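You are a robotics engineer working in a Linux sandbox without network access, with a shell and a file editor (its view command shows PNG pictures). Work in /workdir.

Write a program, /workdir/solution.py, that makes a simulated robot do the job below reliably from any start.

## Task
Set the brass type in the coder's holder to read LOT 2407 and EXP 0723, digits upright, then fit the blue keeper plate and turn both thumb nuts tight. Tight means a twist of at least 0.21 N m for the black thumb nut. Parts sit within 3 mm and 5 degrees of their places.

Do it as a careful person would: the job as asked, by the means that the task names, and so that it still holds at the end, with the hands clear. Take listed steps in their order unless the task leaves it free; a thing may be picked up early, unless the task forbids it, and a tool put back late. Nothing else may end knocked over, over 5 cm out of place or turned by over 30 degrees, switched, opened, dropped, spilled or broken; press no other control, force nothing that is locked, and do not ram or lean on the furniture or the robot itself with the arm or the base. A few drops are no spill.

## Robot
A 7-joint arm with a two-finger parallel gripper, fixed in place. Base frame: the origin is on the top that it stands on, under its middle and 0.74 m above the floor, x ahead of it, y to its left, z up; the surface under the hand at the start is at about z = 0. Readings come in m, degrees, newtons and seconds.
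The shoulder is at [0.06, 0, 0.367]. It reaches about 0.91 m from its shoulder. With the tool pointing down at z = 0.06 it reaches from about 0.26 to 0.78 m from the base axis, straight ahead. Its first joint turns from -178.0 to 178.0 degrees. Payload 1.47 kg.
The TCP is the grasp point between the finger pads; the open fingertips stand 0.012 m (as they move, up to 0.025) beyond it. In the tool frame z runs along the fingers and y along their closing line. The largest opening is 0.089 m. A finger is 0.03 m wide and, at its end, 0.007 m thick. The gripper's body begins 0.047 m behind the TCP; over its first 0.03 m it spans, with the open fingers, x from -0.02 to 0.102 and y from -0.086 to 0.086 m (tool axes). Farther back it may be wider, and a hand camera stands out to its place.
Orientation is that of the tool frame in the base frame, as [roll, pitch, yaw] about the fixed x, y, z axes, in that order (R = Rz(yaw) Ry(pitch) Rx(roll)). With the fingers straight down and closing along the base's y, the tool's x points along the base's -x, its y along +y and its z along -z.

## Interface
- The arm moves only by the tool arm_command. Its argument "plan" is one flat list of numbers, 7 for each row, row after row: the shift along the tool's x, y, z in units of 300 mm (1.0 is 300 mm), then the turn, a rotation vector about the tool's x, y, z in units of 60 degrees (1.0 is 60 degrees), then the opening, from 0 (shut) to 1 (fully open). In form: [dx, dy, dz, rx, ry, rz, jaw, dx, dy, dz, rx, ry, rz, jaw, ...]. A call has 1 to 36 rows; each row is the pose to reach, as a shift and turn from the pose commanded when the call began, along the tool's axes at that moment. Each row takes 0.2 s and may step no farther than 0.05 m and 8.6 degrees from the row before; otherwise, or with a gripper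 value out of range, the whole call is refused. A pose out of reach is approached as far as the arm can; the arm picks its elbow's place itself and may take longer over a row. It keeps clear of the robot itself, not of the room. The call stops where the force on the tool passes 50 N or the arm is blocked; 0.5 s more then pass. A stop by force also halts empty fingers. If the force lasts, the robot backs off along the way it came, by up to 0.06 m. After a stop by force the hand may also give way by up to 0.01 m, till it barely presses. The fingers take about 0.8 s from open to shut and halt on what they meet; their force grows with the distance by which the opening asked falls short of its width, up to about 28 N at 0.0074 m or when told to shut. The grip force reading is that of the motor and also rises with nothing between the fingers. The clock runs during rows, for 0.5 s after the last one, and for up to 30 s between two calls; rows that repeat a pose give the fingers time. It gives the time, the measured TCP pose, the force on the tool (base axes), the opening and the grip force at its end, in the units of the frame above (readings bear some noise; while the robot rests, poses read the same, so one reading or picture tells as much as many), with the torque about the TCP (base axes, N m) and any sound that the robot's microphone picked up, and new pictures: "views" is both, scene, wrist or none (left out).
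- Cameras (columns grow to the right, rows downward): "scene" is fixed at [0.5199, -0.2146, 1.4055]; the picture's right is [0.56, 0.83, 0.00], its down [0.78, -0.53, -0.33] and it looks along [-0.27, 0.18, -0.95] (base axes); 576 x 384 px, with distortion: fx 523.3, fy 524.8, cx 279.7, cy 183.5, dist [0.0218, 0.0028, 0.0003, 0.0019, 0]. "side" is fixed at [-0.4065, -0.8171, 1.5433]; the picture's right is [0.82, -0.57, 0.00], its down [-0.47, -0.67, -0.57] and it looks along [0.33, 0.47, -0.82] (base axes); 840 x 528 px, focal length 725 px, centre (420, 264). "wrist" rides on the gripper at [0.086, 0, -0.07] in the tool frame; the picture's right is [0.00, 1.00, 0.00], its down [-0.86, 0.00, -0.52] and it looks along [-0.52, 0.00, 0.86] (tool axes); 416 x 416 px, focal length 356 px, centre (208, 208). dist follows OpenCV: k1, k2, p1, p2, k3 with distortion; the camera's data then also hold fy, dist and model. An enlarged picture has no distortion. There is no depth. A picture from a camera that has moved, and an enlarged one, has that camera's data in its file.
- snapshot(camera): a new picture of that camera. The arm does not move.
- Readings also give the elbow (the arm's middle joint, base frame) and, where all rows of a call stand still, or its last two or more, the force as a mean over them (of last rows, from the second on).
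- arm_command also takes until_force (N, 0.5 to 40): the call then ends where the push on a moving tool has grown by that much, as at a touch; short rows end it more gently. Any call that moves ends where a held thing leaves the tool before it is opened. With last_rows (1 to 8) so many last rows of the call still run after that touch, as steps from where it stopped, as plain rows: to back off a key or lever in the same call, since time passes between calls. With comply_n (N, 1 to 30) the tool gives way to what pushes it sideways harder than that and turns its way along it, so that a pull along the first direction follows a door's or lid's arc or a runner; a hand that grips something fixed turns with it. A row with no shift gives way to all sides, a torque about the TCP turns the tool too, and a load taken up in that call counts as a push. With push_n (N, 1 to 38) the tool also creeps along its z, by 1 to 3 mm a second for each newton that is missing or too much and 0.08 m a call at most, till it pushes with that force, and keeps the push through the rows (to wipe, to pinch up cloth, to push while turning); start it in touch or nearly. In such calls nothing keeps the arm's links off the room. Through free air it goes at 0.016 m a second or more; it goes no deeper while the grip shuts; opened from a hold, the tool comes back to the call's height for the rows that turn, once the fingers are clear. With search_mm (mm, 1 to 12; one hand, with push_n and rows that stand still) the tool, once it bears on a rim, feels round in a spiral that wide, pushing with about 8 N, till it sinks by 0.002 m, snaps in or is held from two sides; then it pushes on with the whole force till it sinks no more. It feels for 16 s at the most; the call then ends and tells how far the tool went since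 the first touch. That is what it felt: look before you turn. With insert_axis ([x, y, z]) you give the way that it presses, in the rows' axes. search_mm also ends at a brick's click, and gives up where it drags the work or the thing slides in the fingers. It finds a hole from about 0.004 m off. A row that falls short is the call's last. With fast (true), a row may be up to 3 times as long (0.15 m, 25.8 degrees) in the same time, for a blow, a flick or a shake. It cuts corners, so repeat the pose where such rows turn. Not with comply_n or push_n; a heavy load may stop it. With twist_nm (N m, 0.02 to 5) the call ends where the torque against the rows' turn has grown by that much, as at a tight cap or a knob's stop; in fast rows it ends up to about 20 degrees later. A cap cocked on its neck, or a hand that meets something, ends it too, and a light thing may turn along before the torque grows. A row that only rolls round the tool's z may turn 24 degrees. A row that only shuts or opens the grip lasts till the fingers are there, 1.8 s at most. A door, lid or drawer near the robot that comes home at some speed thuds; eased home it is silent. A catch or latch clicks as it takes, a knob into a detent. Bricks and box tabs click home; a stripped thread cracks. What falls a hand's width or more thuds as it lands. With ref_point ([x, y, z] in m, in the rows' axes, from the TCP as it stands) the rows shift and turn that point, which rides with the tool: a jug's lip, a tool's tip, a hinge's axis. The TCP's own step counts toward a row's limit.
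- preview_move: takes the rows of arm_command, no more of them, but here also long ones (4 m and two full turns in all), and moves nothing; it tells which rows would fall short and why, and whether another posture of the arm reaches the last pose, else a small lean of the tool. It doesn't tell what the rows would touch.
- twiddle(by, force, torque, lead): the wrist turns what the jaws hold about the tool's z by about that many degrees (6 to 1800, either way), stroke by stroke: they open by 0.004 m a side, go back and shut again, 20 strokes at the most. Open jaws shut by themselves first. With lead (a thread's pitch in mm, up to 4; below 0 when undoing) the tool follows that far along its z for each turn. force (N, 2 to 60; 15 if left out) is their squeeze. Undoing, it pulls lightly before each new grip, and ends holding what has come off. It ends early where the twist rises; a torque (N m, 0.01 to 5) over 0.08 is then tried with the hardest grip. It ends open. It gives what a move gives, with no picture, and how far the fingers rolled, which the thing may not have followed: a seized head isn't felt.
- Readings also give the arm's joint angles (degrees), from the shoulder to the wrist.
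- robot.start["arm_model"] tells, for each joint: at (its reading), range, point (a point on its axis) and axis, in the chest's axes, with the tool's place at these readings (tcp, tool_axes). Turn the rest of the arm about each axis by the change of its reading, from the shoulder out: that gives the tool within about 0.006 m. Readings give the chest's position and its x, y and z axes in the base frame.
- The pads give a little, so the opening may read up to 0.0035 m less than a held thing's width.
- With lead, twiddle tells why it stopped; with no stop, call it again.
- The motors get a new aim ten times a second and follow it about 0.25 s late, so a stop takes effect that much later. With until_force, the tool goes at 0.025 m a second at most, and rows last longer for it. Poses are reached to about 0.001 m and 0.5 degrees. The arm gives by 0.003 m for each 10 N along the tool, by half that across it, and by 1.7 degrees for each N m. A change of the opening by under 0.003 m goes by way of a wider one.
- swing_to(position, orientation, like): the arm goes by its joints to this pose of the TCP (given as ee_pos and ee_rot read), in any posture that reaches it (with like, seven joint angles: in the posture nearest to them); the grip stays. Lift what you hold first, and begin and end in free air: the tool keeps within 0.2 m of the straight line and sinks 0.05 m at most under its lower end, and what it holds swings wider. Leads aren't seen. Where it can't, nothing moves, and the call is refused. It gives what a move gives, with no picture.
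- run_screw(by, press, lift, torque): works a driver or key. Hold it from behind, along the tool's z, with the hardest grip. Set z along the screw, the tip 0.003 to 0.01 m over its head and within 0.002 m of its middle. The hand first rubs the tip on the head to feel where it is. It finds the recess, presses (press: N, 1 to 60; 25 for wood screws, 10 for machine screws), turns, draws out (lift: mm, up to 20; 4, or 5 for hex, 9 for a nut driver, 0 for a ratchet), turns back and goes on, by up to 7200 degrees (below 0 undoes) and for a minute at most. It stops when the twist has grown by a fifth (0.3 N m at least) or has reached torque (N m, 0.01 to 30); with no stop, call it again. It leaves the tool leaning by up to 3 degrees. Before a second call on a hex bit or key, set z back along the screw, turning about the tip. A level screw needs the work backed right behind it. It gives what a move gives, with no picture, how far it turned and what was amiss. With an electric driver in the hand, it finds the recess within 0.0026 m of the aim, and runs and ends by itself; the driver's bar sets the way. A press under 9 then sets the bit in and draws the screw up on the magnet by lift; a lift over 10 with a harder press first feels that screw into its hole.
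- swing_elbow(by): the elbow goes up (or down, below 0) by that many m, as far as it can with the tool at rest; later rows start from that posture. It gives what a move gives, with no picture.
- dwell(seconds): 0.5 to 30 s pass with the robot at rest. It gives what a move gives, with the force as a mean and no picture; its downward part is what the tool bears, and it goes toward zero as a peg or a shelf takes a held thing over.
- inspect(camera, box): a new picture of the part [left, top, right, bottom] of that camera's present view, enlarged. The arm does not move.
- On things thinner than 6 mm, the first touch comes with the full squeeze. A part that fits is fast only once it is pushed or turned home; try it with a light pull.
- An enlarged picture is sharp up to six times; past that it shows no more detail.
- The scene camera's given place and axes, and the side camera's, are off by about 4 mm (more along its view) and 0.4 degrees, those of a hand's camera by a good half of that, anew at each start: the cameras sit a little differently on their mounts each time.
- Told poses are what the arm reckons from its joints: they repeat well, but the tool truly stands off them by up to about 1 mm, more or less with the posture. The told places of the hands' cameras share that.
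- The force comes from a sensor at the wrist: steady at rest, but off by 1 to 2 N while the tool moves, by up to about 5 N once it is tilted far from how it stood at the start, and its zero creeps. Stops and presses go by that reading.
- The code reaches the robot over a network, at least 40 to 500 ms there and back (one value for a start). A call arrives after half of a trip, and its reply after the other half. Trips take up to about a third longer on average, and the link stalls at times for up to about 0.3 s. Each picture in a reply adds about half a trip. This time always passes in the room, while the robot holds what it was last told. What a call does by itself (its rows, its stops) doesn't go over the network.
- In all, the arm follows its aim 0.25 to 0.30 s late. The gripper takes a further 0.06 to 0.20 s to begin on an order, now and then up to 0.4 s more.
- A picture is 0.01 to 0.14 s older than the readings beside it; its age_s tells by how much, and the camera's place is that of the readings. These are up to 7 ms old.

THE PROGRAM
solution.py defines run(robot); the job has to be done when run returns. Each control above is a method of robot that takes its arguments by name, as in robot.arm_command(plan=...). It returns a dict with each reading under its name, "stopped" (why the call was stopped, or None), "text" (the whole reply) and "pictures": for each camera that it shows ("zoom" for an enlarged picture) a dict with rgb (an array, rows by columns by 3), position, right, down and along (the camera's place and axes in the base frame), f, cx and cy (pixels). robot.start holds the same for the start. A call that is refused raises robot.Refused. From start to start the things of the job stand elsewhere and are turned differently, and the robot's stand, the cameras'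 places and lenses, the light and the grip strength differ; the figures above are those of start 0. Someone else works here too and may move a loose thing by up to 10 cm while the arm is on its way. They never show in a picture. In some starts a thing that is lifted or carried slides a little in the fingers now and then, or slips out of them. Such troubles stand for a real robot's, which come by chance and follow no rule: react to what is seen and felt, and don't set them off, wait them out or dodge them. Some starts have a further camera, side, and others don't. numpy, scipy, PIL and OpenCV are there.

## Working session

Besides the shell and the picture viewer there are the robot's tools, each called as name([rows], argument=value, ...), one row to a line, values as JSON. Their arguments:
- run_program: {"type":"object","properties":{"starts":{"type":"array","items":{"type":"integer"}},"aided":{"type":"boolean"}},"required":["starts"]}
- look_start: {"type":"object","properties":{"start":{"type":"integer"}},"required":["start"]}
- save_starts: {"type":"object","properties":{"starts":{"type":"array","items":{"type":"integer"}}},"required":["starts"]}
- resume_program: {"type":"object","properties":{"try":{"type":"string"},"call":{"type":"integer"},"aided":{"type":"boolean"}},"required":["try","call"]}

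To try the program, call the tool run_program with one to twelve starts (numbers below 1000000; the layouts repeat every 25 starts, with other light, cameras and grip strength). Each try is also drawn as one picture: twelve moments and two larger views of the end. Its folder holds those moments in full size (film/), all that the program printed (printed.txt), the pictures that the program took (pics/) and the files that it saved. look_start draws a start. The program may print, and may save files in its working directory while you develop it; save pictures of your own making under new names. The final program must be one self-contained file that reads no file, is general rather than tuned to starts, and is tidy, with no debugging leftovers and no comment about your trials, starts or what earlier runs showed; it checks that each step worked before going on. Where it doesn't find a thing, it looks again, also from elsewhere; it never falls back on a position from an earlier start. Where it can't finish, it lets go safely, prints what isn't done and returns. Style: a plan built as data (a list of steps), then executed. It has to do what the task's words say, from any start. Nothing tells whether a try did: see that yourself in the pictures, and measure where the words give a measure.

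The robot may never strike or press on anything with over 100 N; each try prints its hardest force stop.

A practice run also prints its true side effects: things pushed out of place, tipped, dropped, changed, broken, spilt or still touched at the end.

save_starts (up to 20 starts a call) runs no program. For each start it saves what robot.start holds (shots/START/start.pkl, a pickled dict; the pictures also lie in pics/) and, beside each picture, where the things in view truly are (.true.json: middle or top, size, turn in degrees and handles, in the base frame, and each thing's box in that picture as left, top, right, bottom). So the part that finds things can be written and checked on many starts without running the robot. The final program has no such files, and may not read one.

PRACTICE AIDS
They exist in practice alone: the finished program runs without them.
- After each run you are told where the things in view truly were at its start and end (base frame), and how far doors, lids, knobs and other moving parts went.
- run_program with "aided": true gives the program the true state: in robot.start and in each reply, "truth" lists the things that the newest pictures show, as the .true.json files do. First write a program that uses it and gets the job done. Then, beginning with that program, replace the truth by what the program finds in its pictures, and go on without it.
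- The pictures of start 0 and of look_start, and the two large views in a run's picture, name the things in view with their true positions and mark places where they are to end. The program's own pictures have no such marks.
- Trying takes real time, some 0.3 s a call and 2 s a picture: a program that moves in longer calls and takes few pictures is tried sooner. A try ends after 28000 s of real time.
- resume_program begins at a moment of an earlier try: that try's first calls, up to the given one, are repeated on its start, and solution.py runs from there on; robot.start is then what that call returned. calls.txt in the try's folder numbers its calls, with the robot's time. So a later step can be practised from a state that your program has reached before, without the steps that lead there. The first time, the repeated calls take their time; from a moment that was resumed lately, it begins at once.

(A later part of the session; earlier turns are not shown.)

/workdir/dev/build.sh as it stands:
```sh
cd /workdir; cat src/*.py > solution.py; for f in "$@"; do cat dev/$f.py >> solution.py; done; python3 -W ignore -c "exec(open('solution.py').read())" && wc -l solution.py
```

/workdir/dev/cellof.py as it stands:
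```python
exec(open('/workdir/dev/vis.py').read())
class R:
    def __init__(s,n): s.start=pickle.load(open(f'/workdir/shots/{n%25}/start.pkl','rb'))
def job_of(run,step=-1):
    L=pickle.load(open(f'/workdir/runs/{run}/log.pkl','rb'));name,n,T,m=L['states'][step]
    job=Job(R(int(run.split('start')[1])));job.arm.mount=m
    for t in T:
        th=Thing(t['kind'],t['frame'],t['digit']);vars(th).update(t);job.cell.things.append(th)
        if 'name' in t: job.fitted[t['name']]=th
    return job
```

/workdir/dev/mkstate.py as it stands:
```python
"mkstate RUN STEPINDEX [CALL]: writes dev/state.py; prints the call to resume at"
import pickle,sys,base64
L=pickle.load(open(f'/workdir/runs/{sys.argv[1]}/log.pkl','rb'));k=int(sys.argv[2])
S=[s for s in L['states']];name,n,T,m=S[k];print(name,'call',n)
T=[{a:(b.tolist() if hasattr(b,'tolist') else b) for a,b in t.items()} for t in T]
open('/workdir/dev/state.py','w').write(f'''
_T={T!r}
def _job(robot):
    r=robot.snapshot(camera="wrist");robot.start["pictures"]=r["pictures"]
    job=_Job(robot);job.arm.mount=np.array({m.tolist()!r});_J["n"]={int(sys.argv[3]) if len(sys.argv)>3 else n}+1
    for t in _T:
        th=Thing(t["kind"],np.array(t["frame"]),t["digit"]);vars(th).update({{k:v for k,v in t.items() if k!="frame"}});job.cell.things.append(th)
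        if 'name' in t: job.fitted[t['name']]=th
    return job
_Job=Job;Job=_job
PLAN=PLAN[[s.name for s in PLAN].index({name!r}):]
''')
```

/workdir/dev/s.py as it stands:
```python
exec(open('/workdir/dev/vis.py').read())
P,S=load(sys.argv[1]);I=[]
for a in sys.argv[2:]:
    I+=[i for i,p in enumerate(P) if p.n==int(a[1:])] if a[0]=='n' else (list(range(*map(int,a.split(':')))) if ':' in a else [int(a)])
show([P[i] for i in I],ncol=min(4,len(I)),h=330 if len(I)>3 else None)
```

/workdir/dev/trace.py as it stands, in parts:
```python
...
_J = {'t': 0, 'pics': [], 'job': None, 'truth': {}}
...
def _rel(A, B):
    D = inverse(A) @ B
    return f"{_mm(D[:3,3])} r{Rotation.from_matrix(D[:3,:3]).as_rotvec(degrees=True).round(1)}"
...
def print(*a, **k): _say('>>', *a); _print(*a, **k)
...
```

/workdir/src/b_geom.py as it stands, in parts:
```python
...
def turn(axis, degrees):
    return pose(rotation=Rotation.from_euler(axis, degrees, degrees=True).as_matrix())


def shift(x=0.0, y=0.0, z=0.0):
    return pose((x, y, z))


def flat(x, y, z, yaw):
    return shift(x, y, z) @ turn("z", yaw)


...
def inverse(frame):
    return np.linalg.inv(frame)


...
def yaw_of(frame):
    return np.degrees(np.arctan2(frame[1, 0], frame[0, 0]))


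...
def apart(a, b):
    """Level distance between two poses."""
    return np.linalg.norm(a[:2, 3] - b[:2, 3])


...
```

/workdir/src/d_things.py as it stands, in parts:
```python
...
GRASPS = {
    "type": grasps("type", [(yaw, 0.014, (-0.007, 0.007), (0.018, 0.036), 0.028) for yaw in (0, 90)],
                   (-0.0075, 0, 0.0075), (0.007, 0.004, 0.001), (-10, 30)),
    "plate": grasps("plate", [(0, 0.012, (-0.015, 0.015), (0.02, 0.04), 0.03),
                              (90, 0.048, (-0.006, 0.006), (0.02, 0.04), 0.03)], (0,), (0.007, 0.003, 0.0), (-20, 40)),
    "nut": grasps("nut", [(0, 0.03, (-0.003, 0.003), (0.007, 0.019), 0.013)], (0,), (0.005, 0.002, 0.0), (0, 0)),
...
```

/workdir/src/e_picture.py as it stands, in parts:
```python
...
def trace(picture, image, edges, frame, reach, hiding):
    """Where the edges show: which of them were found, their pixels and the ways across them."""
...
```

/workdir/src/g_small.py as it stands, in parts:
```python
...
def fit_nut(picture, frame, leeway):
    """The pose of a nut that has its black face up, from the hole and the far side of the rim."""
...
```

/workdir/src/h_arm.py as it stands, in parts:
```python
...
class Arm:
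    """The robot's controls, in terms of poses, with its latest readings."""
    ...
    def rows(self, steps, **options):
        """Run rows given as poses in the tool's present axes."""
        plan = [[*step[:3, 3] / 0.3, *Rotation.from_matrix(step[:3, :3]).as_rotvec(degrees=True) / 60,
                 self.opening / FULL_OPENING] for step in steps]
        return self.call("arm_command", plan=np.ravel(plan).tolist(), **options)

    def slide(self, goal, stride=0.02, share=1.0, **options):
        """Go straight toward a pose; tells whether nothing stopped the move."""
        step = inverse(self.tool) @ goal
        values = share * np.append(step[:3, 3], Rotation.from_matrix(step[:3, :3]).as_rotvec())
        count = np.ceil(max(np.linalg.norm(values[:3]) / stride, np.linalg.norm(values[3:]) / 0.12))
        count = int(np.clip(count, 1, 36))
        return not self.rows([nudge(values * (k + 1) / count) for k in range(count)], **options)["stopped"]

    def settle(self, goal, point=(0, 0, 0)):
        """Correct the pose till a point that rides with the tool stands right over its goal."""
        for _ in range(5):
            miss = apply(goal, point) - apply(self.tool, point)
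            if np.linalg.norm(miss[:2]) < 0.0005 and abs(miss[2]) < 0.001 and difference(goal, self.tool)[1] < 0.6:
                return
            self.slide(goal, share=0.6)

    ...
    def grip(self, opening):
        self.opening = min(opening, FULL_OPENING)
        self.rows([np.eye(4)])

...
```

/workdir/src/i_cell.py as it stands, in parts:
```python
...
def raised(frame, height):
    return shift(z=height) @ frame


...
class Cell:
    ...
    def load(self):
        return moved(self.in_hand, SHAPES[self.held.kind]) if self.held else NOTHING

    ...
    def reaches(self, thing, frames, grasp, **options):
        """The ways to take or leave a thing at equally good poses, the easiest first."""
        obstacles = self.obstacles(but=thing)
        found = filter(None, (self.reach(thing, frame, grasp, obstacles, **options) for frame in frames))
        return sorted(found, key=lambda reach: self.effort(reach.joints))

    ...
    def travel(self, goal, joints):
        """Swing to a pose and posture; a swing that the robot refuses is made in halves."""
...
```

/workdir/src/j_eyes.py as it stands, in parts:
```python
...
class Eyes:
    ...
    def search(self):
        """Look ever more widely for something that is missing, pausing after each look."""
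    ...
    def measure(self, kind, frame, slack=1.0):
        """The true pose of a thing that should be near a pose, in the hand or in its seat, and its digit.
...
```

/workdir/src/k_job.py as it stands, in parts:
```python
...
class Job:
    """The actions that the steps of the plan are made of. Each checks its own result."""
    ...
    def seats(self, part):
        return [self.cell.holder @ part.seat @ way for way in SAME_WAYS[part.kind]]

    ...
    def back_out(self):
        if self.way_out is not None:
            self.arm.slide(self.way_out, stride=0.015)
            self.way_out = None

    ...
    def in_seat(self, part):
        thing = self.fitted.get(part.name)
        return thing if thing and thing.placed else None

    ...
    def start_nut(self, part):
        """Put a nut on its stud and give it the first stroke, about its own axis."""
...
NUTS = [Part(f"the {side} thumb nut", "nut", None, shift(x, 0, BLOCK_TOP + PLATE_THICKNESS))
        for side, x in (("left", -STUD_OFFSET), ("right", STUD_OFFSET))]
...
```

View /workdir/start0/pics/000_side.png

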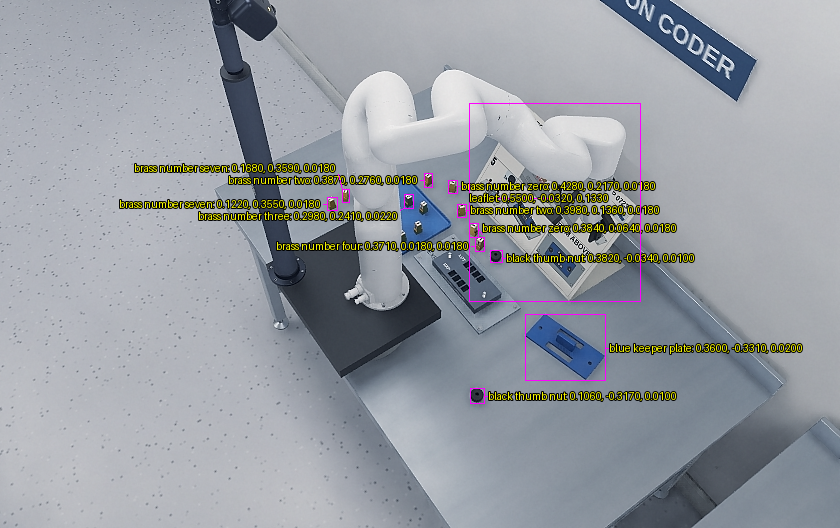

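```bash
cd /workdir && cat runs/019_start10/trace.txt | cut -c1-200 | head -40; grep -h "CALL twiddle" runs/018_start*/trace.txt runs/017_start12/trace.txt | cut -c1-200
```

```text
571s #332   measure nut None [ 1.6  0.7 -0.9] r[ 0.7 -0.9  0. ] pic 0
571s #332 >> start [ 15 -14  -1 169  -1  25  20] [321.3  67.9 140.3] y-5.1 l179.9 0.007559738632832234
577s #333 >> set [  24    5   -8  168    5    7 -104] [321.5  67.9  77.2] y114.8 l179.8
578s #334 >>  open roll [ 27   5 -10 168   7   7 -82] [-0.  -0.1 -0.4]
580s #335 >>  open roll [ 31   5 -14 168  10   8 -59] [0.3 0.  0.6]
581s #336 >>  open roll [ 34   5 -16 168  12   8 -37] [-0.1  0.2  0.5]
582s #337 >>  open roll [ 38   5 -19 168  15   8 -15] [-0.1 -0.3  0.4]
583s #338 >>  open roll [ 42   5 -22 168  17   7   7] [-0.2 -0.2  0.4]
585s #339 >>  back [  18    5   -4  168    1    7 -101] [ 0.3  0.1 -0.1]
588s #341 >> own [ 45   6 -25 168  18   8   7] [-1.5  0.8 -0.8] [-1.8, 0.3, -0.1] [-3.9, 1.2, 0.9]  0.0297
602s #347 >> own [ 46   6 -26 168  18   8   7] [-1.5  0.8 -0.8] [-2.0, -1.0, 1.7] [-4.9, 0.7, 2.5]  0.0297
614s #352 >> own [ 40   6 -20 168  17   7   8] [-1.2  0.6 -0.8] [-2.1, -1.0, 1.1] [-4.3, 3.0, 1.5]  0.0291
626s #358 >> own [ 35   5 -17 168  12   7  11] [-1.6  0.7 -0.3] [-1.1, 0.4, -0.3] [-4.6, 5.3, -0.2]  0.0288
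638s #364 >> own [ 30   5 -12 168   9   7  14] [-1.7  0.9 -0. ] [-2.6, -0.6, 1.1] [-3.0, 2.4, -0.3]  0.0288
653s #368 CALL twiddle   [] F [0.1, 0.9, -0.3] [-0.15, 0.02, 0.0] w 0.0444 120.0 [320.   68.7  76.1] y-5.3 l179.8 [ 25   5  -8 168   8   7  14]
653s #368 >> tw [ 25   5  -8 168   8   7  14] [-1.3  0.8  0.5] [0.1, 0.9, -0.3]  0.0444 120.0
668s #371 CALL twiddle   [] F [-0.1, 0.8, -0.7] [-0.11, -0.01, 0.01] w 0.0444 120.0 [319.5  68.2  74.7] y-4.9 l179.9 [ 24   5  -8 169   6   6  16]
668s #371 >> tw [ 24   5  -8 169   6   6  16] [-1.8  0.3 -0.5] [-0.1, 0.8, -0.7]  0.0444 120.0
683s #374 CALL twiddle   [] F [0.0, 0.9, -0.6] [-0.13, 0.0, 0.01] w 0.0444 120.0 [319.6  68.3  74.7] y-5.1 l179.8 [ 22   5  -6 169   4   6  17]
683s #374 >> tw [ 22   5  -6 169   4   6  17] [-1.7  0.4 -0.1] [0.0, 0.9, -0.6]  0.0444 120.0
697s #377 CALL twiddle   [] F [0.3, 0.8, -0.8] [-0.12, 0.04, 0.01] w 0.0444 120.0 [319.2  68.6  75.5] y-5.2 l179.9 [ 18   5  -2 169   2   6  18]
697s #377 >> tw [ 18   5  -2 169   2   6  18] [-2.1  0.7  1.1] [0.3, 0.8, -0.8]  0.0444 120.0
712s #380 CALL twiddle   [] F [-0.2, 0.6, -0.6] [-0.08, -0.03, 0.01] w 0.0444 120.0 [319.2  68.8  73.4] y-5.1 l180.0 [ 18   6  -2 169   3   6  18]
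712s #380 >> tw [ 18   6  -2 169   3   6  18] [-2.1  0.9 -0.6] [-0.2, 0.6, -0.6]  0.0444 120.0
726s #383 CALL twiddle   [] F [-0.5, 0.7, -0.7] [-0.11, -0.08, 0.01] w 0.0444 120.0 [319.3  68.6  74.4] y-5.0 l179.8 [ 15   5   0 169   2   6  19]
726s #383 >> tw [ 15   5   0 169   2   6  19] [-2.   0.7  0.8] [-0.5, 0.7, -0.7]  0.0444 120.0
742s #387 CALL twiddle   [] F [-0.3, 0.5, -0.5] [-0.07, -0.04, 0.01] w 0.0444 120.0 [319.4  68.7  73.5] y-5.1 l179.8 [ 16   6  -1 169   0   5  20]
742s #387 >> tw [ 16   6  -1 169   0   5  20] [-1.9  0.8  0.3] [-0.3, 0.5, -0.5]  0.0444 120.0
756s #390 CALL twiddle   [] F [-0.2, 0.9, -0.6] [-0.13, -0.03, 0.01] w 0.0444 120.0 [319.3  68.7  72.6] y-4.8 l179.6 [ 14   6   1 168   2   6  18]
756s #390 >> tw [ 14   6   1 168   2   6  18] [-2.   0.8 -0.2] [-0.2, 0.9, -0.6]  0.0444 120.0
762s #392 >> end; real 174 cpu 2 pics 1
536s #324 CALL twiddle   [] F [-0.2, 0.5, 0.0] [-0.06, -0.01, -0.01] w 0.0449 900.0 [275.9  22.   72.6] y70.0 l179.1
598s #327 CALL twiddle   [] F [-0.2, 0.1, 0.0] [-0.01, -0.01, -0.01] w 0.0445 900.0 [275.4  21.8  72.2] y69.5 l179.3
657s #331 CALL twiddle  the twist at the wrist rose to the torque asked for [] F [-0.8, 0.3, 0.0] [-0.03, -0.09, 0.0] w 0.0445 392.0 [274.8  21.8  67.8] y177.6 l179.6
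702s #356 CALL twiddle  the force on the tool passed its limit at 50 N (the readings are from after the stop); the commanded pose is n [] F [-3.1, 0.8, 4.3] [-0.05, 0.1, 0.0] w 0.0296 140.0 [ 274.1 -1
725s #359 CALL twiddle  the force on the tool passed its limit at 50 N (the readings are from after the stop); the commanded pose is n [] F [-4.3, 2.3, 10.1] [0.04, -0.02, 0.0] w 0.0289 293.0 [ 274.6 
736s #362 CALL twiddle  the force on the tool passed its limit at 50 N (the readings are from after the stop); the commanded pose is n [] F [1.7, -0.7, -7.5] [-0.06, -0.12, 0.01] w 0.0289 63.0 [ 274.3
745s #365 CALL twiddle  the force on the tool passed its limit at 53 N (the readings are from after the stop); the commanded pose is n [] F [0.9, 0.1, -4.1] [0.04, -0.09, -0.01] w 0.0289 113.0 [ 274.1
800s #368 CALL twiddle  the force on the tool passed its limit at 50 N (the readings are from after the stop); the commanded pose is n [] F [-0.1, 2.0, 1.6] [0.04, -0.04, -0.01] w 0.0289 748.0 [ 274.8
812s #373 CALL twiddle  the force on the tool passed its limit at 50 N (the readings are from after the stop); the commanded pose is n [] F [-1.1, 1.6, 3.1] [0.05, -0.03, 0.0] w 0.0289 87.0 [ 273.9 -1
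821s #376 CALL twiddle  the force on the tool passed its limit at 50 N (the readings are from after the stop); the commanded pose is n [] F [1.2, 1.9, -1.0] [-0.09, -0.14, -0.03] w 0.0289 20.0 [ 274.6
839s #385 CALL twiddle  the force on the tool passed its limit at 50 N (the readings are from after the stop); the commanded pose is n [] F [-3.5, 0.4, 10.0] [-0.07, 0.19, 0.03] w 0.0289 201.0 [ 275.4
895s #393 CALL twiddle  the force on the tool passed its limit at 50 N (the readings are from after the stop); the commanded pose is n [] F [1.8, -1.0, -9.2] [0.01, -0.14, -0.08] w 0.0289 547.0 [ 274.
905s #397 CALL twiddle  the force on the tool passed its limit at 50 N (the readings are from after the stop); the commanded pose is n [] F [-2.0, 1.2, 5.5] [0.01, 0.07, 0.03] w 0.0289 40.0 [ 274.9 -1
914s #402 CALL twiddle  the force on the tool passed its limit at 50 N (the readings are from after the stop); the commanded pose is n [] F [0.9, 0.1, -7.2] [0.03, -0.05, -0.02] w 0.0289 1.0 [ 274.4 -
919s #405 CALL twiddle  the force on the tool passed its limit at 50 N (the readings are from after the stop); the commanded pose is n [] F [-1.5, 1.5, 2.1] [0.02, -0.08, -0.03] w 0.0289 20.0 [ 274.7 
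926s #409 CALL twiddle  the force on the tool passed its limit at 50 N (the readings are from after the stop); the commanded pose is n [] F [-5.8, 2.8, 19.9] [0.02, 0.08, -0.04] w 0.0289 30.0 [ 275.5 
936s #416 CALL twiddle  the force on the tool passed its limit at 50 N (the readings are from after the stop); the commanded pose is n [] F [2.6, -0.3, -10.2] [0.03, 0.02, 0.03] w 0.0289 1.0 [ 274.7 -
958s #422 CALL twiddle  the twist at the wrist rose to the torque asked for [] F [-0.5, 0.3, -0.1] [-0.03, -0.06, 0.0] w 0.0445 41.0 [ 274.5 -122.1   68.1] y57.6 l179.8
593s #333 CALL twiddle  the force on the tool passed its limit at 50 N (the readings are from after the stop); the commanded pose is n [] F [0.0, 0.4, 0.0] [-0.04, 0.02, 0.01] w 0.0288 319.0 [320.2  6
618s #337 CALL twiddle  the force on the tool passed its limit at 50 N (the readings are from after the stop); the commanded pose is n [] F [-2.1, 0.2, 3.4] [-0.19, 0.04, -0.01] w 0.0288 319.0 [320.1 
634s #344 CALL twiddle  the force on the tool passed its limit at 50 N (the readings are from after the stop); the commanded pose is n [] F [2.5, 2.4, -1.4] [-0.08, -0.03, 0.02] w 0.0288 40.0 [321.   
691s #348 CALL twiddle   [] F [-0.3, 0.7, -0.8] [-0.1, -0.05, 0.01] w 0.0444 900.0 [320.2  68.1  68.7] y-176.5 l179.7
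755s #351 CALL twiddle  the twist at the wrist rose to the torque asked for [] F [0.0, 0.4, -0.6] [-0.07, 0.01, 0.01] w 0.0447 679.0 [320.6  69.1  70. ] y-123.0 l179.8
863s #377 CALL twiddle   [] F [-0.1, 0.8, -0.5] [-0.12, -0.02, 0.02] w 0.0447 900.0 [421.6 -32.9  74.9] y-46.0 l179.2
929s #382 CALL twiddle   [] F [0.0, 0.3, -0.4] [-0.06, 0.0, 0.01] w 0.0447 900.0 [422.1 -33.   71.3] y-45.7 l179.6
959s #386 CALL twiddle  the twist at the wrist rose to the torque asked for [] F [0.0, 1.1, -0.4] [-0.17, 0.0, 0.02] w 0.0444 269.0 [422.4 -32.7  70.5] y-82.0 l179.6
521s #339 CALL twiddle   [] F [-0.1, 0.3, 0.2] [-0.04, -0.01, -0.01] w 0.0444 900.0 [274.6  21.6  74.4] y-151.0 l179.7
588s #342 CALL twiddle   [] F [-0.3, 0.6, 0.3] [-0.09, -0.05, -0.01] w 0.0441 890.0 [274.5  21.9  72.6] y39.3 l179.3
626s #345 CALL twiddle  the twist at the wrist rose to the torque asked for [] F [-0.3, 0.3, 0.4] [-0.05, -0.06, -0.01] w 0.0444 320.0 [274.8  22.9  70.5] y77.5 l179.5
717s #370 CALL twiddle  the force on the tool passed its limit at 50 N (the readings are from after the stop); the commanded pose is n [] F [-2.0, 1.8, 2.8] [-0.1, -0.14, -0.05] w 0.0287 809.0 [ 275.2
729s #373 CALL twiddle  the force on the tool passed its limit at 50 N (the readings are from after the stop); the commanded pose is n [] F [-1.9, -0.6, 2.8] [-0.06, -0.04, 0.0] w 0.0287 138.0 [ 275.5
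741s #376 CALL twiddle  the force on the tool passed its limit at 50 N (the readings are from after the stop); the commanded pose is n [] F [-2.1, -0.3, 4.8] [-0.05, 0.08, 0.02] w 0.0287 113.0 [ 276.2
752s #379 CALL twiddle  the force on the tool passed its limit at 50 N (the readings are from after the stop); the commanded pose is n [] F [-2.9, 1.9, 9.0] [0.0, -0.07, -0.02] w 0.0287 113.0 [ 275.8 
774s #382 CALL twiddle  the force on the tool passed its limit at 50 N (the readings are from after the stop); the commanded pose is n [] F [-4.0, 1.6, 8.7] [-0.23, -0.26, -0.03] w 0.0293 242.0 [ 275.
783s #386 CALL twiddle  the force on the tool passed its limit at 50 N (the readings are from after the stop); the commanded pose is n [] F [-3.3, 2.4, 7.3] [-0.11, -0.26, -0.04] w 0.0287 40.0 [ 275.2
791s #389 CALL twiddle  the force on the tool passed its limit at 50 N (the readings are from after the stop); the commanded pose is n [] F [-0.5, 0.5, -1.2] [-0.06, -0.14, -0.04] w 0.0296 20.0 [ 275.
868s #396 CALL twiddle   [] F [-0.2, 0.7, 0.4] [-0.11, -0.04, 0.0] w 0.0444 900.0 [ 274.2 -121.3   82.8] y-37.9 l179.8
874s #400 CALL twiddle  the force on the tool passed its limit at 50 N (the readings are from after the stop); the commanded pose is n [] F [-0.6, 1.8, -1.1] [-0.1, -0.26, -0.04] w 0.0299 20.0 [ 274.9
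882s #403 CALL twiddle  the force on the tool passed its limit at 50 N (the readings are from after the stop); the commanded pose is n [] F [-2.9, 2.5, 11.9] [-0.02, -0.11, -0.04] w 0.0287 63.0 [ 274.
890s #406 CALL twiddle  the force on the tool passed its limit at 50 N (the readings are from after the stop); the commanded pose is n [] F [-1.8, -0.2, 4.0] [-0.06, 0.14, 0.02] w 0.0287 30.0 [ 275.1 
897s #410 CALL twiddle  the force on the tool passed its limit at 50 N (the readings are from after the stop); the commanded pose is n [] F [-1.1, -0.8, -1.6] [-0.03, -0.15, 0.02] w 0.0287 10.0 [ 275.
904s #413 CALL twiddle  the force on the tool passed its limit at 50 N (the readings are from after the stop); the commanded pose is n [] F [4.7, -1.0, -19.4] [-0.07, -0.26, 0.01] w 0.0293 40.0 [ 275.
911s #416 CALL twiddle  the force on the tool passed its limit at 56 N (the readings are from after the stop); the commanded pose is n [] F [-5.0, 3.5, 17.4] [-0.04, -0.04, 0.05] w 0.0299 1.0 [ 274.4 
930s #423 CALL twiddle  the twist at the wrist rose to the torque asked for [] F [-0.4, 0.6, 0.8] [-0.09, -0.07, 0.0] w 0.0444 1.0 [ 275.  -122.2   69.6] y-56.1 l179.9
520s #316 CALL twiddle   [] F [0.6, -0.1, 0.2] [0.01, 0.09, 0.0] w 0.0444 900.0 [ 322.4 -275.3   74.4] y-80.0 l179.9
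584s #320 CALL twiddle   [] F [0.4, 0.0, 0.3] [0.0, 0.06, 0.01] w 0.0444 900.0 [ 322.4 -274.8   70.4] y-80.7 l179.3
616s #328 CALL twiddle  the twist at the wrist rose to the torque asked for [] F [0.5, 0.0, 0.2] [-0.01, 0.06, 0.0] w 0.0444 248.0 [ 322.  -274.7   68.9] y-108.4 l179.9
758s #387 CALL twiddle   [] F [0.5, -0.1, 0.4] [0.01, 0.06, 0.0] w 0.0449 900.0 [ 178.1 -275.1   72.3] y-120.7 l179.5
823s #390 CALL twiddle   [] F [0.9, -0.1, 0.6] [0.02, 0.12, 0.01] w 0.0449 900.0 [ 178.3 -275.2   71.1] y-121.0 l179.0
852s #394 CALL twiddle  the twist at the wrist rose to the torque asked for [] F [0.7, -0.2, 0.5] [0.04, 0.09, 0.0] w 0.0455 279.0 [ 178.  -275.    69.6] y155.1 l179.8grep: runs/017_start12/trace.txt: No such file or directory
```

```bash
cd /workdir && for s in 5 0; do grep -A30 "tighten the left" runs/018_start$s/trace.txt | sed 's/the force on the tool passed its limit at/LIM/; s/(the readings.*is n//; s/the twist at the wrist rose to the torque asked for/TORQUE/' | cut -c1-200 | head -n 26; done; grep -h -B1 -A1 "rose to" runs/018_start*/trace.txt | grep measure; tail -n 25 runs/018_start5/calls.txt | cut -c1-200
```

```text
410s #286 == tighten the left thumb nut
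418s #292 confirm nut None None [-0.1 -0.5 -0.1] r[ 0. -0.  0.]
430s #299 took nut None (0, '') w 0.0297 q5 -152
430s #300 RAISED swing_to was refused: it found no way there; nothing moved swing_to [ -24.   12.  -55.  154. -152.  -21.   15.] [ 126.3 -193.8  105.2] y59.6 l179.6 [ -33.    3.  -37.  139. -100.    8
439s #305   measure nut None [1.  0.2 0.5] r[-0.7 -0.   0. ] pic 98
444s #307   pressed [0.2 1.3 8.8] r[ 0.1 -0.1 -0.1] F [3.1, 0.2, -0.2] [0.0, 0.04, -0.01] q5 3
456s #313   measure nut None [-0.8  1.1 -0.6] r[-0. -0. -0.] pic 99
520s #316 CALL twiddle   [] F [0.6, -0.1, 0.2] [0.01, 0.09, 0.0] w 0.0444 900.0 [ 322.4 -275.3   74.4] y-80.0 l179.9
520s #317   measure nut None [-0.9  1.4 -4. ] r[-0.1  0.1 -0. ] pic 100
584s #320 CALL twiddle   [] F [0.4, 0.0, 0.3] [0.0, 0.06, 0.01] w 0.0444 900.0 [ 322.4 -274.8   70.4] y-80.7 l179.3
584s #321   measure nut None [-1.   1.2 -4.2] r[-0.2  0.2 -0. ] pic 101
616s #328 CALL twiddle  TORQUE [] F [0.5, 0.0, 0.2] [-0.01, 0.06, 0.0] w 0.0444 248.0 [ 322.  -274.7   68.9] y-108.4 l179.9
616s #329   measure nut None [-1.4  1.3 -2.2] r[ 0.   0.5 -0. ] pic 102
618s #330 == tighten the right thumb nut
624s #332 swing off by 19 [ 27.   1. -55. 145. -65.   3.   0.] [  8.   1. -36. 145. -67.   4.   1.]
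628s #336 confirm nut None None [-0.2 -0.1  0. ] r[  0.  -0. -42.]
637s #342 took nut None (10, 'aside') w 0.0297 q5 -159
637s #343 RAISED swing_to was refused: it found no way there; nothing moved swing_to [  65.   16.  -69.  159. -159.  -24.  -66.] [204.5 -16.8 105.5] y-138.0 l169.9 [ 11. -19. -53. 109. -69.  22. 105.]
637s #344 RAISED swing_to was refused: it found no way there; nothing moved swing_to [  65.   16.  -69.  159. -159.  -24.  -66.] [204.5 -16.8 105.5] y-138.0 l169.9 [  38.   -1.  -61.  134. -114.   -1.
637s #345 RAISED swing_to was refused: it found no way there; nothing moved swing_to [  65.   16.  -69.  159. -159.  -24.  -66.] [204.5 -16.8 105.5] y-138.0 l169.9 [  52.    8.  -65.  147. -137.  -12.
640s #348 RAISED swing_to was refused: it found no way there; nothing moved swing_to [  54.    8.  -69.  148. -130.  -12.  -30.] [407.9 -20.  149.9] y148.3 l158.6 [  38.   -1.  -61.  134. -114.   -1. 
644s #351 RAISED swing_to was refused: it found no way there; nothing moved swing_to [  44.   -1.  -67.  134. -116.   -0.   21.] [ 555.5 -132.   289.8] y70.6 l133.5 [ 11. -19. -53. 109. -69.  22. 105.
644s #352 RAISED swing_to was refused: it found no way there; nothing moved swing_to [  44.   -1.  -67.  134. -116.   -0.   21.] [ 555.5 -132.   289.8] y70.6 l133.5 [ 28. -10. -60. 122. -93.  11.  63.
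660s #363 confirm nut None None [0.2 0.4 0. ] r[  0.   0. 150.]
664s #367 confirm nut None None [-0.4  0.3 -0.2] r[-0.  0.  0.]
672s #373 took nut None (0, '') w 0.0299 q5 1
431s #296 == tighten the left thumb nut
437s #303 confirm nut None None [-0.7 -0.8 -0.4] r[ 0. -0.  0.]
451s #310 took nut None (0, '') w 0.0293 q5 0
454s #312 RAISED swing_to was refused: it found no way there; nothing moved swing_to [ 40.  14. -47. 157. -66.  -9.  -4.] [417.   17.7 101.8] y66.0 l163.2 [  83.   23.  -92.  155. -136.  -34.   42.] [
458s #315   measure nut None [-1.   0.3 -0.2] r[0.7 1.  0. ] pic 99
464s #319   pressed [-0.8  1.   7. ] r[ 0.3 -0.   0.1] F [1.5, 0.9, -0.9] [0.01, 0.27, -0.02] q5 -113
469s #322   measure nut None [ 0.8  1.6 -1.3] r[ 0.5 -0.1 -0. ] pic 100
536s #324 CALL twiddle   [] F [-0.2, 0.5, 0.0] [-0.06, -0.01, -0.01] w 0.0449 900.0 [275.9  22.   72.6] y70.0 l179.1
536s #325   measure nut None [-1.9  0.5 -4.1] r[-0.6  0.3 -0. ] pic 101
598s #327 CALL twiddle   [] F [-0.2, 0.1, 0.0] [-0.01, -0.01, -0.01] w 0.0445 900.0 [275.4  21.8  72.2] y69.5 l179.3
598s #328   measure nut None [-2.   0.6 -3.5] r[-0.5  0.6 -0. ] pic 102
657s #331 CALL twiddle  TORQUE [] F [-0.8, 0.3, 0.0] [-0.03, -0.09, 0.0] w 0.0445 392.0 [274.8  21.8  67.8] y177.6 l179.6
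657s #332   measure nut None [ 0.  -0.4 -0.3] r[-0.6 -0.3 -0. ] pic 103
659s #333 == tighten the right thumb nut
668s #337 swing off by 12 [-82.   4.   0. 160.  -0.  16.  78.] [-70.   4. -12. 160.   3.  17.  76.]
668s #339 confirm nut None None [ 0.3 -0.5 -0.1] r[-0.  0. -0.]
676s #344 took nut None (0, '') w 0.03 q5 4
679s #346   measure nut None [-1.2  0.1 -1.2] r[-0.2  0.5 -0. ] pic 106
686s #350   pressed [-1.5  0.6  6.6] r[-0.   0.  -0.1] F [-3.0, 0.4, 0.1] [-0.04, 0.03, 0.01] q5 6
691s #353   measure nut None [ 0.4  1.6 -1.7] r[ 0.4 -0.2  0. ] pic 107
702s #356 CALL twiddle  LIM 50 N  [] F [-3.1, 0.8, 4.3] [-0.05, 0.1, 0.0] w 0.0296 140.0 [ 274.1 -121.8   76.4] y162.3 l179.9
702s #357   measure nut None [ 0.2 -0.  -0.1] r[ 0.1  0.  -0. ] pic 108
725s #359 CALL twiddle  LIM 50 N  [] F [-4.3, 2.3, 10.1] [0.04, -0.02, 0.0] w 0.0289 293.0 [ 274.6 -121.7   80.7] y-154.5 l179.4
725s #360   measure nut None [-0.4  0.9 -1.5] r[ 0.6  0.2 -0. ] pic 109
736s #362 CALL twiddle  LIM 50 N  [] F [1.7, -0.7, -7.5] [-0.06, -0.12, 0.01] w 0.0289 63.0 [ 274.3 -122.6   76.8] y-124.4 l179.9
736s #363   measure nut None [-0.9  1.  -1. ] r[ 0.6  0.3 -0. ] pic 110
598s #328   measure nut None [-2.   0.6 -3.5] r[-0.5  0.6 -0. ] pic 102
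657s #332   measure nut None [ 0.  -0.4 -0.3] r[-0.6 -0.3 -0. ] pic 103
942s #420   measure nut None [-1.7  0.3 -1.3] r[-0.5  1.   0. ] pic 121
958s #423   measure nut None [-2.2  0.6 -0.2] r[-0.4  0.7  0. ] pic 122
691s #349   measure nut None [-1.6 -0.1 -4.4] r[ 0.  -0.4  0. ] pic 101
755s #352   measure nut None [-1.2 -0.3 -3.5] r[ 0.2 -0.  -0. ] pic 102
929s #383   measure nut None [-0.8  0.3 -4.5] r[-0.3  0.5 -0. ] pic 108
959s #387   measure nut None [-0.5  0.1 -2.2] r[ 0.1  0.6 -0. ] pic 109
588s #343   measure nut None [-0.4  0.  -4.4] r[0.  0.1 0. ] pic 98
626s #346   measure nut None [-0.6 -0.1 -3. ] r[-0.   0.3  0. ] pic 99
916s #420   measure nut None [-0.3  0.1 -1.8] r[-0.   0.4 -0. ] pic 117
930s #424   measure nut None [ 0.3  0.1 -0.5] r[-0.2  0.1 -0. ] pic 118
584s #321   measure nut None [-1.   1.2 -4.2] r[-0.2  0.2 -0. ] pic 101
616s #329   measure nut None [-1.4  1.3 -2.2] r[ 0.   0.5 -0. ] pic 102
823s #391   measure nut None [-0.7  1.  -4. ] r[-0.1 -0.  -0. ] pic 112
852s #395   measure nut None [-0.3  0.5 -2.2] r[-0.1  0.  -0. ] pic 113
366 672.0 s arm_command
367 674.8 s swing_to
368 675.0 s inspect
369 678.2 s arm_command
370 679.6 s arm_command
371 683.5 s arm_command
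372 684.6 s arm_command
373 689.6 s arm_command
374 690.5 s arm_command
375 692.0 s swing_to
376 692.2 s inspect
377 693.8 s arm_command
378 694.7 s arm_command
379 695.6 s arm_command
380 758.5 s twiddle
381 758.7 s inspect
382 759.7 s arm_command
383 822.6 s twiddle
384 822.8 s inspect
385 823.8 s arm_command
386 824.7 s arm_command
387 852.0 s twiddle
388 852.1 s inspect
389 853.9 s arm_command
390 855.4 s arm_command
```

```bash
cd /workdir && ls runs/018_start5 | head; cat > dev/t5.py <<'E'
exec(open('/workdir/dev/cellof.py').read())
import re
for s in (0,5,10,11):
    run=f'018_start{s}';P,S=load(run);job=job_of(run);H=job.cell.holder
    for l in open(f'/workdir/runs/{run}/trace.txt'):
        m=re.search(r'measure nut.*pic (\d+)',l)
        if not m: continue
        p=P[int(m[1])]
        if p.width<.035: continue
        x=min((-.072,.072),key=lambda x:apart(H@shift(x),p.tool))
        F,sh=fit_nut(p,H@shift(x,0,.04),(0.003, 0.003, 0.003, 4, 4, 0.1))
        D=inverse(H@shift(x,0,.036))@F
        cam=(inverse(H)@p.frame)[:2,3]-(x,0)
        print(s,x,(D[:3,3]*1e3).round(1),'cam',(cam*1e3).round(),'tool',((inverse(H@shift(x))@p.tool)[:3,3]*1e3).round(1),round(sh,2))
E
python3 -W ignore dev/t5.py
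```

```text
calls.txt
film
film.png
log.pkl
pics
printed.txt
solution.py
trace.txt
0 -0.072 [-1.  -2.   5.9] cam [41. 79.] tool [ 0.1  0.1 75.2] 1.0
0 -0.072 [ 2.1 -1.3  2.1] cam [-87.  28.] tool [-0.3  0.1 72.2] 0.74
0 -0.072 [ 1.8 -1.3 -0.8] cam [-86.  29.] tool [-0.1 -0.4 71.8] 0.76
0 -0.072 [ 0.1 -0.1 -0.2] cam [ -1. -91.] tool [-0.1 -1.  67.4] 1.0
0 0.072 [-2.   0.3  5.5] cam [ 85. -28.] tool [-0.1 -0.7 76.1] 0.73
0 0.072 [ 0.6 -1.6  1.3] cam [-48.  77.] tool [ -0.2   0.2 138.5] 0.9
0 0.072 [ 0.3 -1.5 -1.1] cam [-72.  56.] tool [ -0.3   0.1 138.4] 0.95
0 0.072 [ 0.8 -1.6 -1. ] cam [-78.  44.] tool [-0.2 -0.9 67.7] 0.98
5 -0.072 [-1.  -1.3  6.5] cam [-16.  85.] tool [ -0.    0.  138.7] 0.92
5 -0.072 [-1.1 -1.4  3.7] cam [-17.  84.] tool [-0.9 -0.6 73.5] 1.0
5 -0.072 [-1.  -1.4  0.4] cam [-17.  84.] tool [-0.9 -1.1 69.5] 0.9
5 -0.072 [-0.9 -1.3 -0.5] cam [26. 81.] tool [-0.5 -1.2 68. ] 1.0
5 0.072 [-1.3 -0.9  6.4] cam [43. 75.] tool [ -0.    0.  138.4] 0.87
5 0.072 [-1.3 -0.4  3.6] cam [43. 74.] tool [-0.6 -0.3 71.4] 0.96
5 0.072 [-1.2 -0.2  0.8] cam [43. 75.] tool [-0.8 -0.2 70.2] 0.98
5 0.072 [-0.5  0.  -0.3] cam [ 78. -35.] tool [-0.5 -0.4 68.7] 0.8
10 -0.072 [-1.8 -0.2  5.8] cam [64. 56.] tool [  0.2   0.2 138.9] 0.9
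10 -0.072 [-1.2 -1.2  1.7] cam [-55. -66.] tool [-1.  -0.6 67.2] 0.94
10 -0.072 [-0.8 -0.7 -0.6] cam [ 19. -82.] tool [-1.4  0.4 68.5] 1.0
10 0.072 [-1.2 -0.5  6.5] cam [-42. -75.] tool [-1.9 -0.9 75.2] 1.0
10 0.072 [-1.4  0.4  2.8] cam [83. -0.] tool [-1.9 -0.2 73.4] 0.84
10 0.072 [-0.8  0.3  0. ] cam [83.  2.] tool [-1.4  0.1 69.8] 0.86
10 0.072 [-0.4  0.1 -0.6] cam [ 68. -49.] tool [-1.4  0.5 69. ] 0.94
11 -0.072 [ 0.5 -0.6  6.9] cam [-42.  73.] tool [ -0.2  -0.3 138.6] 0.89
11 -0.072 [ 0.6 -0.6  4.4] cam [ 42. -74.] tool [ 0.6 -0.5 73.2] 0.98
11 -0.072 [ 0.5 -0.7  0.7] cam [-54.  65.] tool [ 0.3 -0.6 71.4] 0.96
11 -0.072 [ 0.2 -0.3 -0.6] cam [-84.  18.] tool [-0.7 -0.3 69.3] 0.76
11 0.072 [0.5 0.7 6.7] cam [ 15. -83.] tool [ 0.6 -0.  75.4] 1.0
11 0.072 [-0.2 -0.1  3.2] cam [64. 54.] tool [ -0.5  -0.3 138.2] 0.89
11 0.072 [-0.2 -0.  -0.3] cam [51. 67.] tool [-0.5 -0.3 81.6] 0.96
11 0.072 [-0.2 -0.2 -0.7] cam [65. 54.] tool [ -0.   -0.3 138.4] 0.89
11 0.072 [ 0.2  0.4 -0.3] cam [70. 48.] tool [ 0.4  0.5 68.4] 0.76
```

```bash
cd /workdir && python3 -W ignore dev/s.py 018_start0 99 100 106 107
```

```text
(no output)
```

View /workdir/pics/s.png

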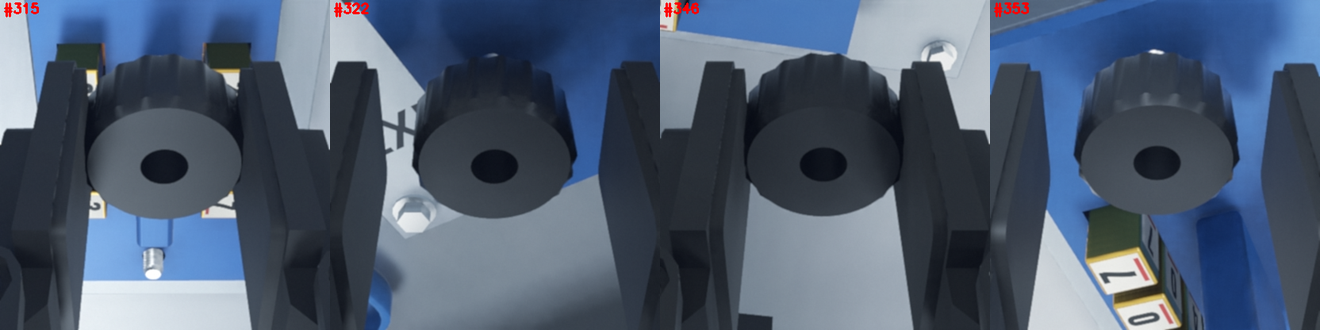

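```bash
cd /workdir
cat > dev/x.py <<'E'

def _xrun(robot):
    job=Job(robot);a,c=job.arm,job.cell
    q=lambda:a.joints.round().astype(int)
    part=NUTS[0]
    job.start_nut(part);job.back_out()
    nut,grasp=job.in_seat(part),next(g for g in GRASPS['nut'] if g.final)
    reach=c.reaches(nut,job.seats(part),grasp,seating=True)[0]
    c.travel(reach.hover,reach.joints)
    F,_=job.eyes.measure('nut',nut.frame);h=min(F[2,3]-.036,.0085);print('h',h,_rel(reach.frame,F))
    axis=flat(*F[:2,3],.036,yaw_of(reach.frame))
    def stroke(opening,deg,step,tw):
        a.grip(opening);t0=_J['last']['torque'][2];T=a.tool
        r=a.rows([flat(0,0,.00125*x/360,x) for x in np.arange(step,deg+.1,step)],twist_nm=tw)
        turned=yaw_of(inverse(T)@a.tool)
        print('st',round(turned,1),'t0',t0,r['torque'],r['ft_force'],a.width,r['grip_force'],(r['stopped'] or '')[:70],q())
        a.grip(.04);return turned,r['stopped']
    for k in range(24):
        S=raised(axis,h)@grasp.tool;a.slide(S);a.settle(S)
        t,s=stroke(.026,120,7.5,.08);h=max(0,h-t/360*.00125)
        if s: break
    for tw in (.15,.22,.32,.32):
        S=raised(axis,h)@grasp.tool;a.slide(S);a.settle(S)
        stroke(0,54,1.5,tw)
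    a.slide(raised(a.tool,.07))
    print(_rel(axis,job.eyes.measure('nut',axis)[0]))
_run=_xrun
E
python3 dev/mkstate.py 018_start10 12 && sh dev/build.sh trace state x
```

```text
tighten the left thumb nut call 305
1769 solution.py
```

resume_program(try="018_start10", call=305)

```text
start 10: the program ran to its end; ended at 820 s after 118 calls; force stops 0; side effects: none; picture: runs/021_start10/film.png
truly, at the start (base frame, m): brass number zero middle [0.258, 0.275, 0.018], turned 155.0 degrees; brass number zero middle [0.49, 0.042, 0.018], turned 161.0 degrees; brass number two middle [0.378, 0.187, 0.018], turned -75.0 degrees; brass number two middle [0.03, 0.273, 0.018], turned -163.0 degrees; brass number three middle [0.462, 0.109, 0.018], turned -140.0 degrees; brass number four middle [0.245, 0.37, 0.018], turned -55.0 degrees; brass number seven middle [0.326, 0.248, 0.018], turned 157.0 degrees; brass number seven middle [0.304, 0.353, 0.018], turned 158.0 degrees; blue keeper plate middle [0.675, -0.13, 0.02], turned -175.0 degrees; black thumb nut middle [0.324, -0.166, 0.01], turned -148.0 degrees; black thumb nut middle [0.469, -0.312, 0.01], turned -153.0 degrees; leaflet middle [0.553, 0.22, 0.133], turned -43.0 degrees; brass number five middle [0.239, 0.154, 0.022], turned -44.0 degrees; brass number six middle [0.206, 0.114, 0.022], turned -39.0 degrees; brass number one middle [0.237, 0.223, 0.022], turned -35.0 degrees; brass number eight middle [0.171, 0.143, 0.022], turned -41.0 degrees
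truly, at the end (base frame, m): brass number zero middle [0.335, 0.02, 0.032], turned -45.0 degrees; brass number zero middle [0.395, 0.029, 0.032], turned -45.0 degrees; brass number two middle [0.369, 0.054, 0.032], turned -45.0 degrees; brass number two middle [0.361, -0.006, 0.032], turned -45.0 degrees; brass number three middle [0.373, -0.018, 0.032], turned -45.0 degrees; brass number four middle [0.382, 0.041, 0.032], turned -45.0 degrees; brass number seven middle [0.407, 0.015, 0.032], turned -45.0 degrees; brass number seven middle [0.348, 0.007, 0.032], turned -45.0 degrees; blue keeper plate middle [0.371, 0.017, 0.05], turned 135.0 degrees; black thumb nut middle [0.32, 0.069, 0.047], turned 13.0 degrees; black thumb nut middle [0.469, -0.312, 0.01], turned -153.0 degrees; brass number five middle [0.239, 0.154, 0.022], turned -44.0 degrees; brass number six middle [0.206, 0.114, 0.022], turned -39.0 degrees; brass number eight middle [0.171, 0.143, 0.022], turned -41.0 degrees; brass number one middle [0.237, 0.223, 0.022], turned -35.0 degrees; blue type tray middle [0.186, 0.198, 0.007], turned -40.0 degrees
0.0297 8.1  [ 33   5 -15 168  14   6 -50]
st 120.0 t0 0.0 [-0.04, 0.0, 0.02] [2.4, 2.3, -0.1] 0.0297 9.4  [ 35   5 -16 168  14   6 -50]
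st 119.7 t0 0.0 [-0.05, -0.02, 0.03] [2.5, 2.7, -0.2] 0.0288 6.4  [ 36   5 -17 168  16   6 -52]
st 120.4 t0 0.01 [-0.04, 0.0, 0.03] [2.7, 3.5, 0.1] 0.0288 7.2  [ 37   6 -18 168  15   7 -51]
st 120.2 t0 0.03 [-0.08, 0.0, 0.03] [2.7, 1.8, -0.3] 0.0288 7.1  [ 36   6 -16 168  18   6 -53]
st 120.1 t0 0.02 [-0.14, -0.01, 0.0] [-0.5, 1.1, 0.1] 0.0288 6.7  [ 37   6 -17 168  16   6 -52]
st 119.9 t0 0.02 [-0.04, -0.04, 0.01] [1.5, 2.6, -0.3] 0.0288 7.5  [ 35   6 -15 168  18   6 -53]
st 119.9 t0 0.02 [-0.11, 0.01, 0.01] [0.5, 0.9, 0.0] 0.0288 7.4  [ 36   6 -17 168  16   6 -51]
st 120.2 t0 0.03 [-0.09, -0.03, 0.04] [2.0, 2.9, -0.5] 0.0288 6.6  [ 34   6 -14 168  18   5 -52]
st 119.9 t0 0.01 [-0.03, -0.02, 0.03] [2.3, 2.3, -0.5] 0.0288 7.3  [ 36   7 -15 168  21   5 -56]
st 120.0 t0 0.01 [-0.08, -0.03, 0.05] [2.5, 2.4, -0.3] 0.0288 7.2  [ 35   7 -14 168  20   5 -54]
st 120.3 t0 0.03 [-0.05, -0.08, 0.04] [2.0, 2.3, -0.6] 0.0288 7.1  [ 35   7 -14 168  20   6 -54]
st 120.1 t0 0.01 [-0.05, -0.1, 0.03] [1.8, 2.7, -0.4] 0.0288 7.1  [ 33   7 -13 168  18   6 -53]
st 119.8 t0 0.01 [-0.07, -0.11, 0.01] [0.6, 1.8, -0.8] 0.0288 6.9  [ 32   7 -12 168  16   6 -52]
st 120.2 t0 -0.01 [0.01, -0.12, 0.03] [2.1, 2.9, -0.6] 0.0288 6.8  [ 35   7 -14 168  21   5 -55]
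st 119.9 t0 0.03 [-0.04, -0.06, 0.03] [2.1, 3.0, -0.3] 0.0288 6.9  [ 34   8 -13 168  20   5 -55]
st 120.4 t0 0.02 [0.01, -0.05, 0.05] [1.6, 2.0, -0.4] 0.0288 7.2  [ 32   7 -11 168  20   5 -54]
st 10.3 t0 0.03 [-0.12, -0.01, -0.07] [0.5, 0.6, -0.5] 0.0288 7.0 stopped in row 3: the torque grew by the amount asked; the commanded p [   8    7    5  168   -8    5 -144]
st 4.4 t0 0.02 [-0.02, -0.09, -0.07] [0.8, 1.2, -0.2] 0.03 23.8 stopped in row 4: the torque grew by the amount asked; the commanded p [   6    7    5  168  -10    5 -148]
st 5.0 t0 0.0 [-0.17, 0.08, -0.1] [-1.2, 0.4, 1.3] 0.03 24.0 stopped in row 4: the torque grew by the amount asked; the commanded p [   6    7    5  168  -11    4 -148]
st 25.0 t0 0.02 [-0.39, 0.13, 0.0] [-0.1, 1.5, 1.1] 0.0288 24.0 stopped in row 18: the torque grew by the amount asked; the commanded  [  10    7    3  168   -6    4 -131]
st 0.9 t0 0.09 [-0.05, 0.0, -0.07] [0.1, 0.9, 0.7] 0.0291 23.6 stopped in row 3: the torque grew by the amount asked; the commanded p [   2    7    9  168  -12    4 -151]
[-0.6 -0.4  0.8] r[-0.2  0.5 -0. ]
end; real 368 cpu 7 pics 6
```

```bash
cd /workdir && tail -n 26 runs/021_start10/calls.txt | tr '\n' ';'; grep -n ">> st 10.3" runs/021_start10/trace.txt | cut -c1-80
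```

```text
398 771.9 s arm_command;399 776.0 s arm_command;400 777.4 s arm_command;401 782.0 s arm_command;402 783.1 s arm_command;403 784.7 s arm_command;404 786.2 s arm_command;405 787.8 s arm_command;406 789.1 s arm_command;407 790.8 s arm_command;408 793.1 s arm_command;409 794.4 s arm_command;410 795.5 s arm_command;411 797.1 s arm_command;412 799.4 s arm_command;413 801.0 s arm_command;414 802.1 s arm_command;415 803.7 s arm_command;416 809.9 s arm_command;417 811.6 s arm_command;418 813.4 s arm_command;419 814.7 s arm_command;420 816.1 s arm_command;421 817.4 s arm_command;422 819.4 s arm_command;423 819.8 s inspect;25:786s #404 >> st 10.3 t0 0.03 [-0.12, -0.01, -0.07] [0.5, 0.6, -0.5] 0.0288 7.
```

```bash
cd /workdir && cat > dev/x.py <<'E'

def _xrun(robot):
    r=robot.snapshot(camera="wrist");robot.start["pictures"]=r["pictures"]
    a=Arm(robot)
    q=lambda:a.joints.round().astype(int)
    a.grip(.04);T=a.tool;print(_J['last']['torque'],q())
    a.grip(0);print(_J['last']['torque'],_J['last']['ft_force'],a.width)
    for k in range(40):
        r=a.rows([turn('z',1.5),turn('z',3)])
        print(round(yaw_of(inverse(T)@a.tool),1),r['torque'],r['ft_force'],r['gripper_width'],(r['stopped'] or '')[:30],[l for l in r['text'].split('\n') if 'sound' in l or 'crack' in l])
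        if r['torque'][2]>1.0: break
    r=robot.dwell(seconds=2);print(r['torque'])
_run=_xrun
E
sh dev/build.sh trace x
```

```text
1744 solution.py
```

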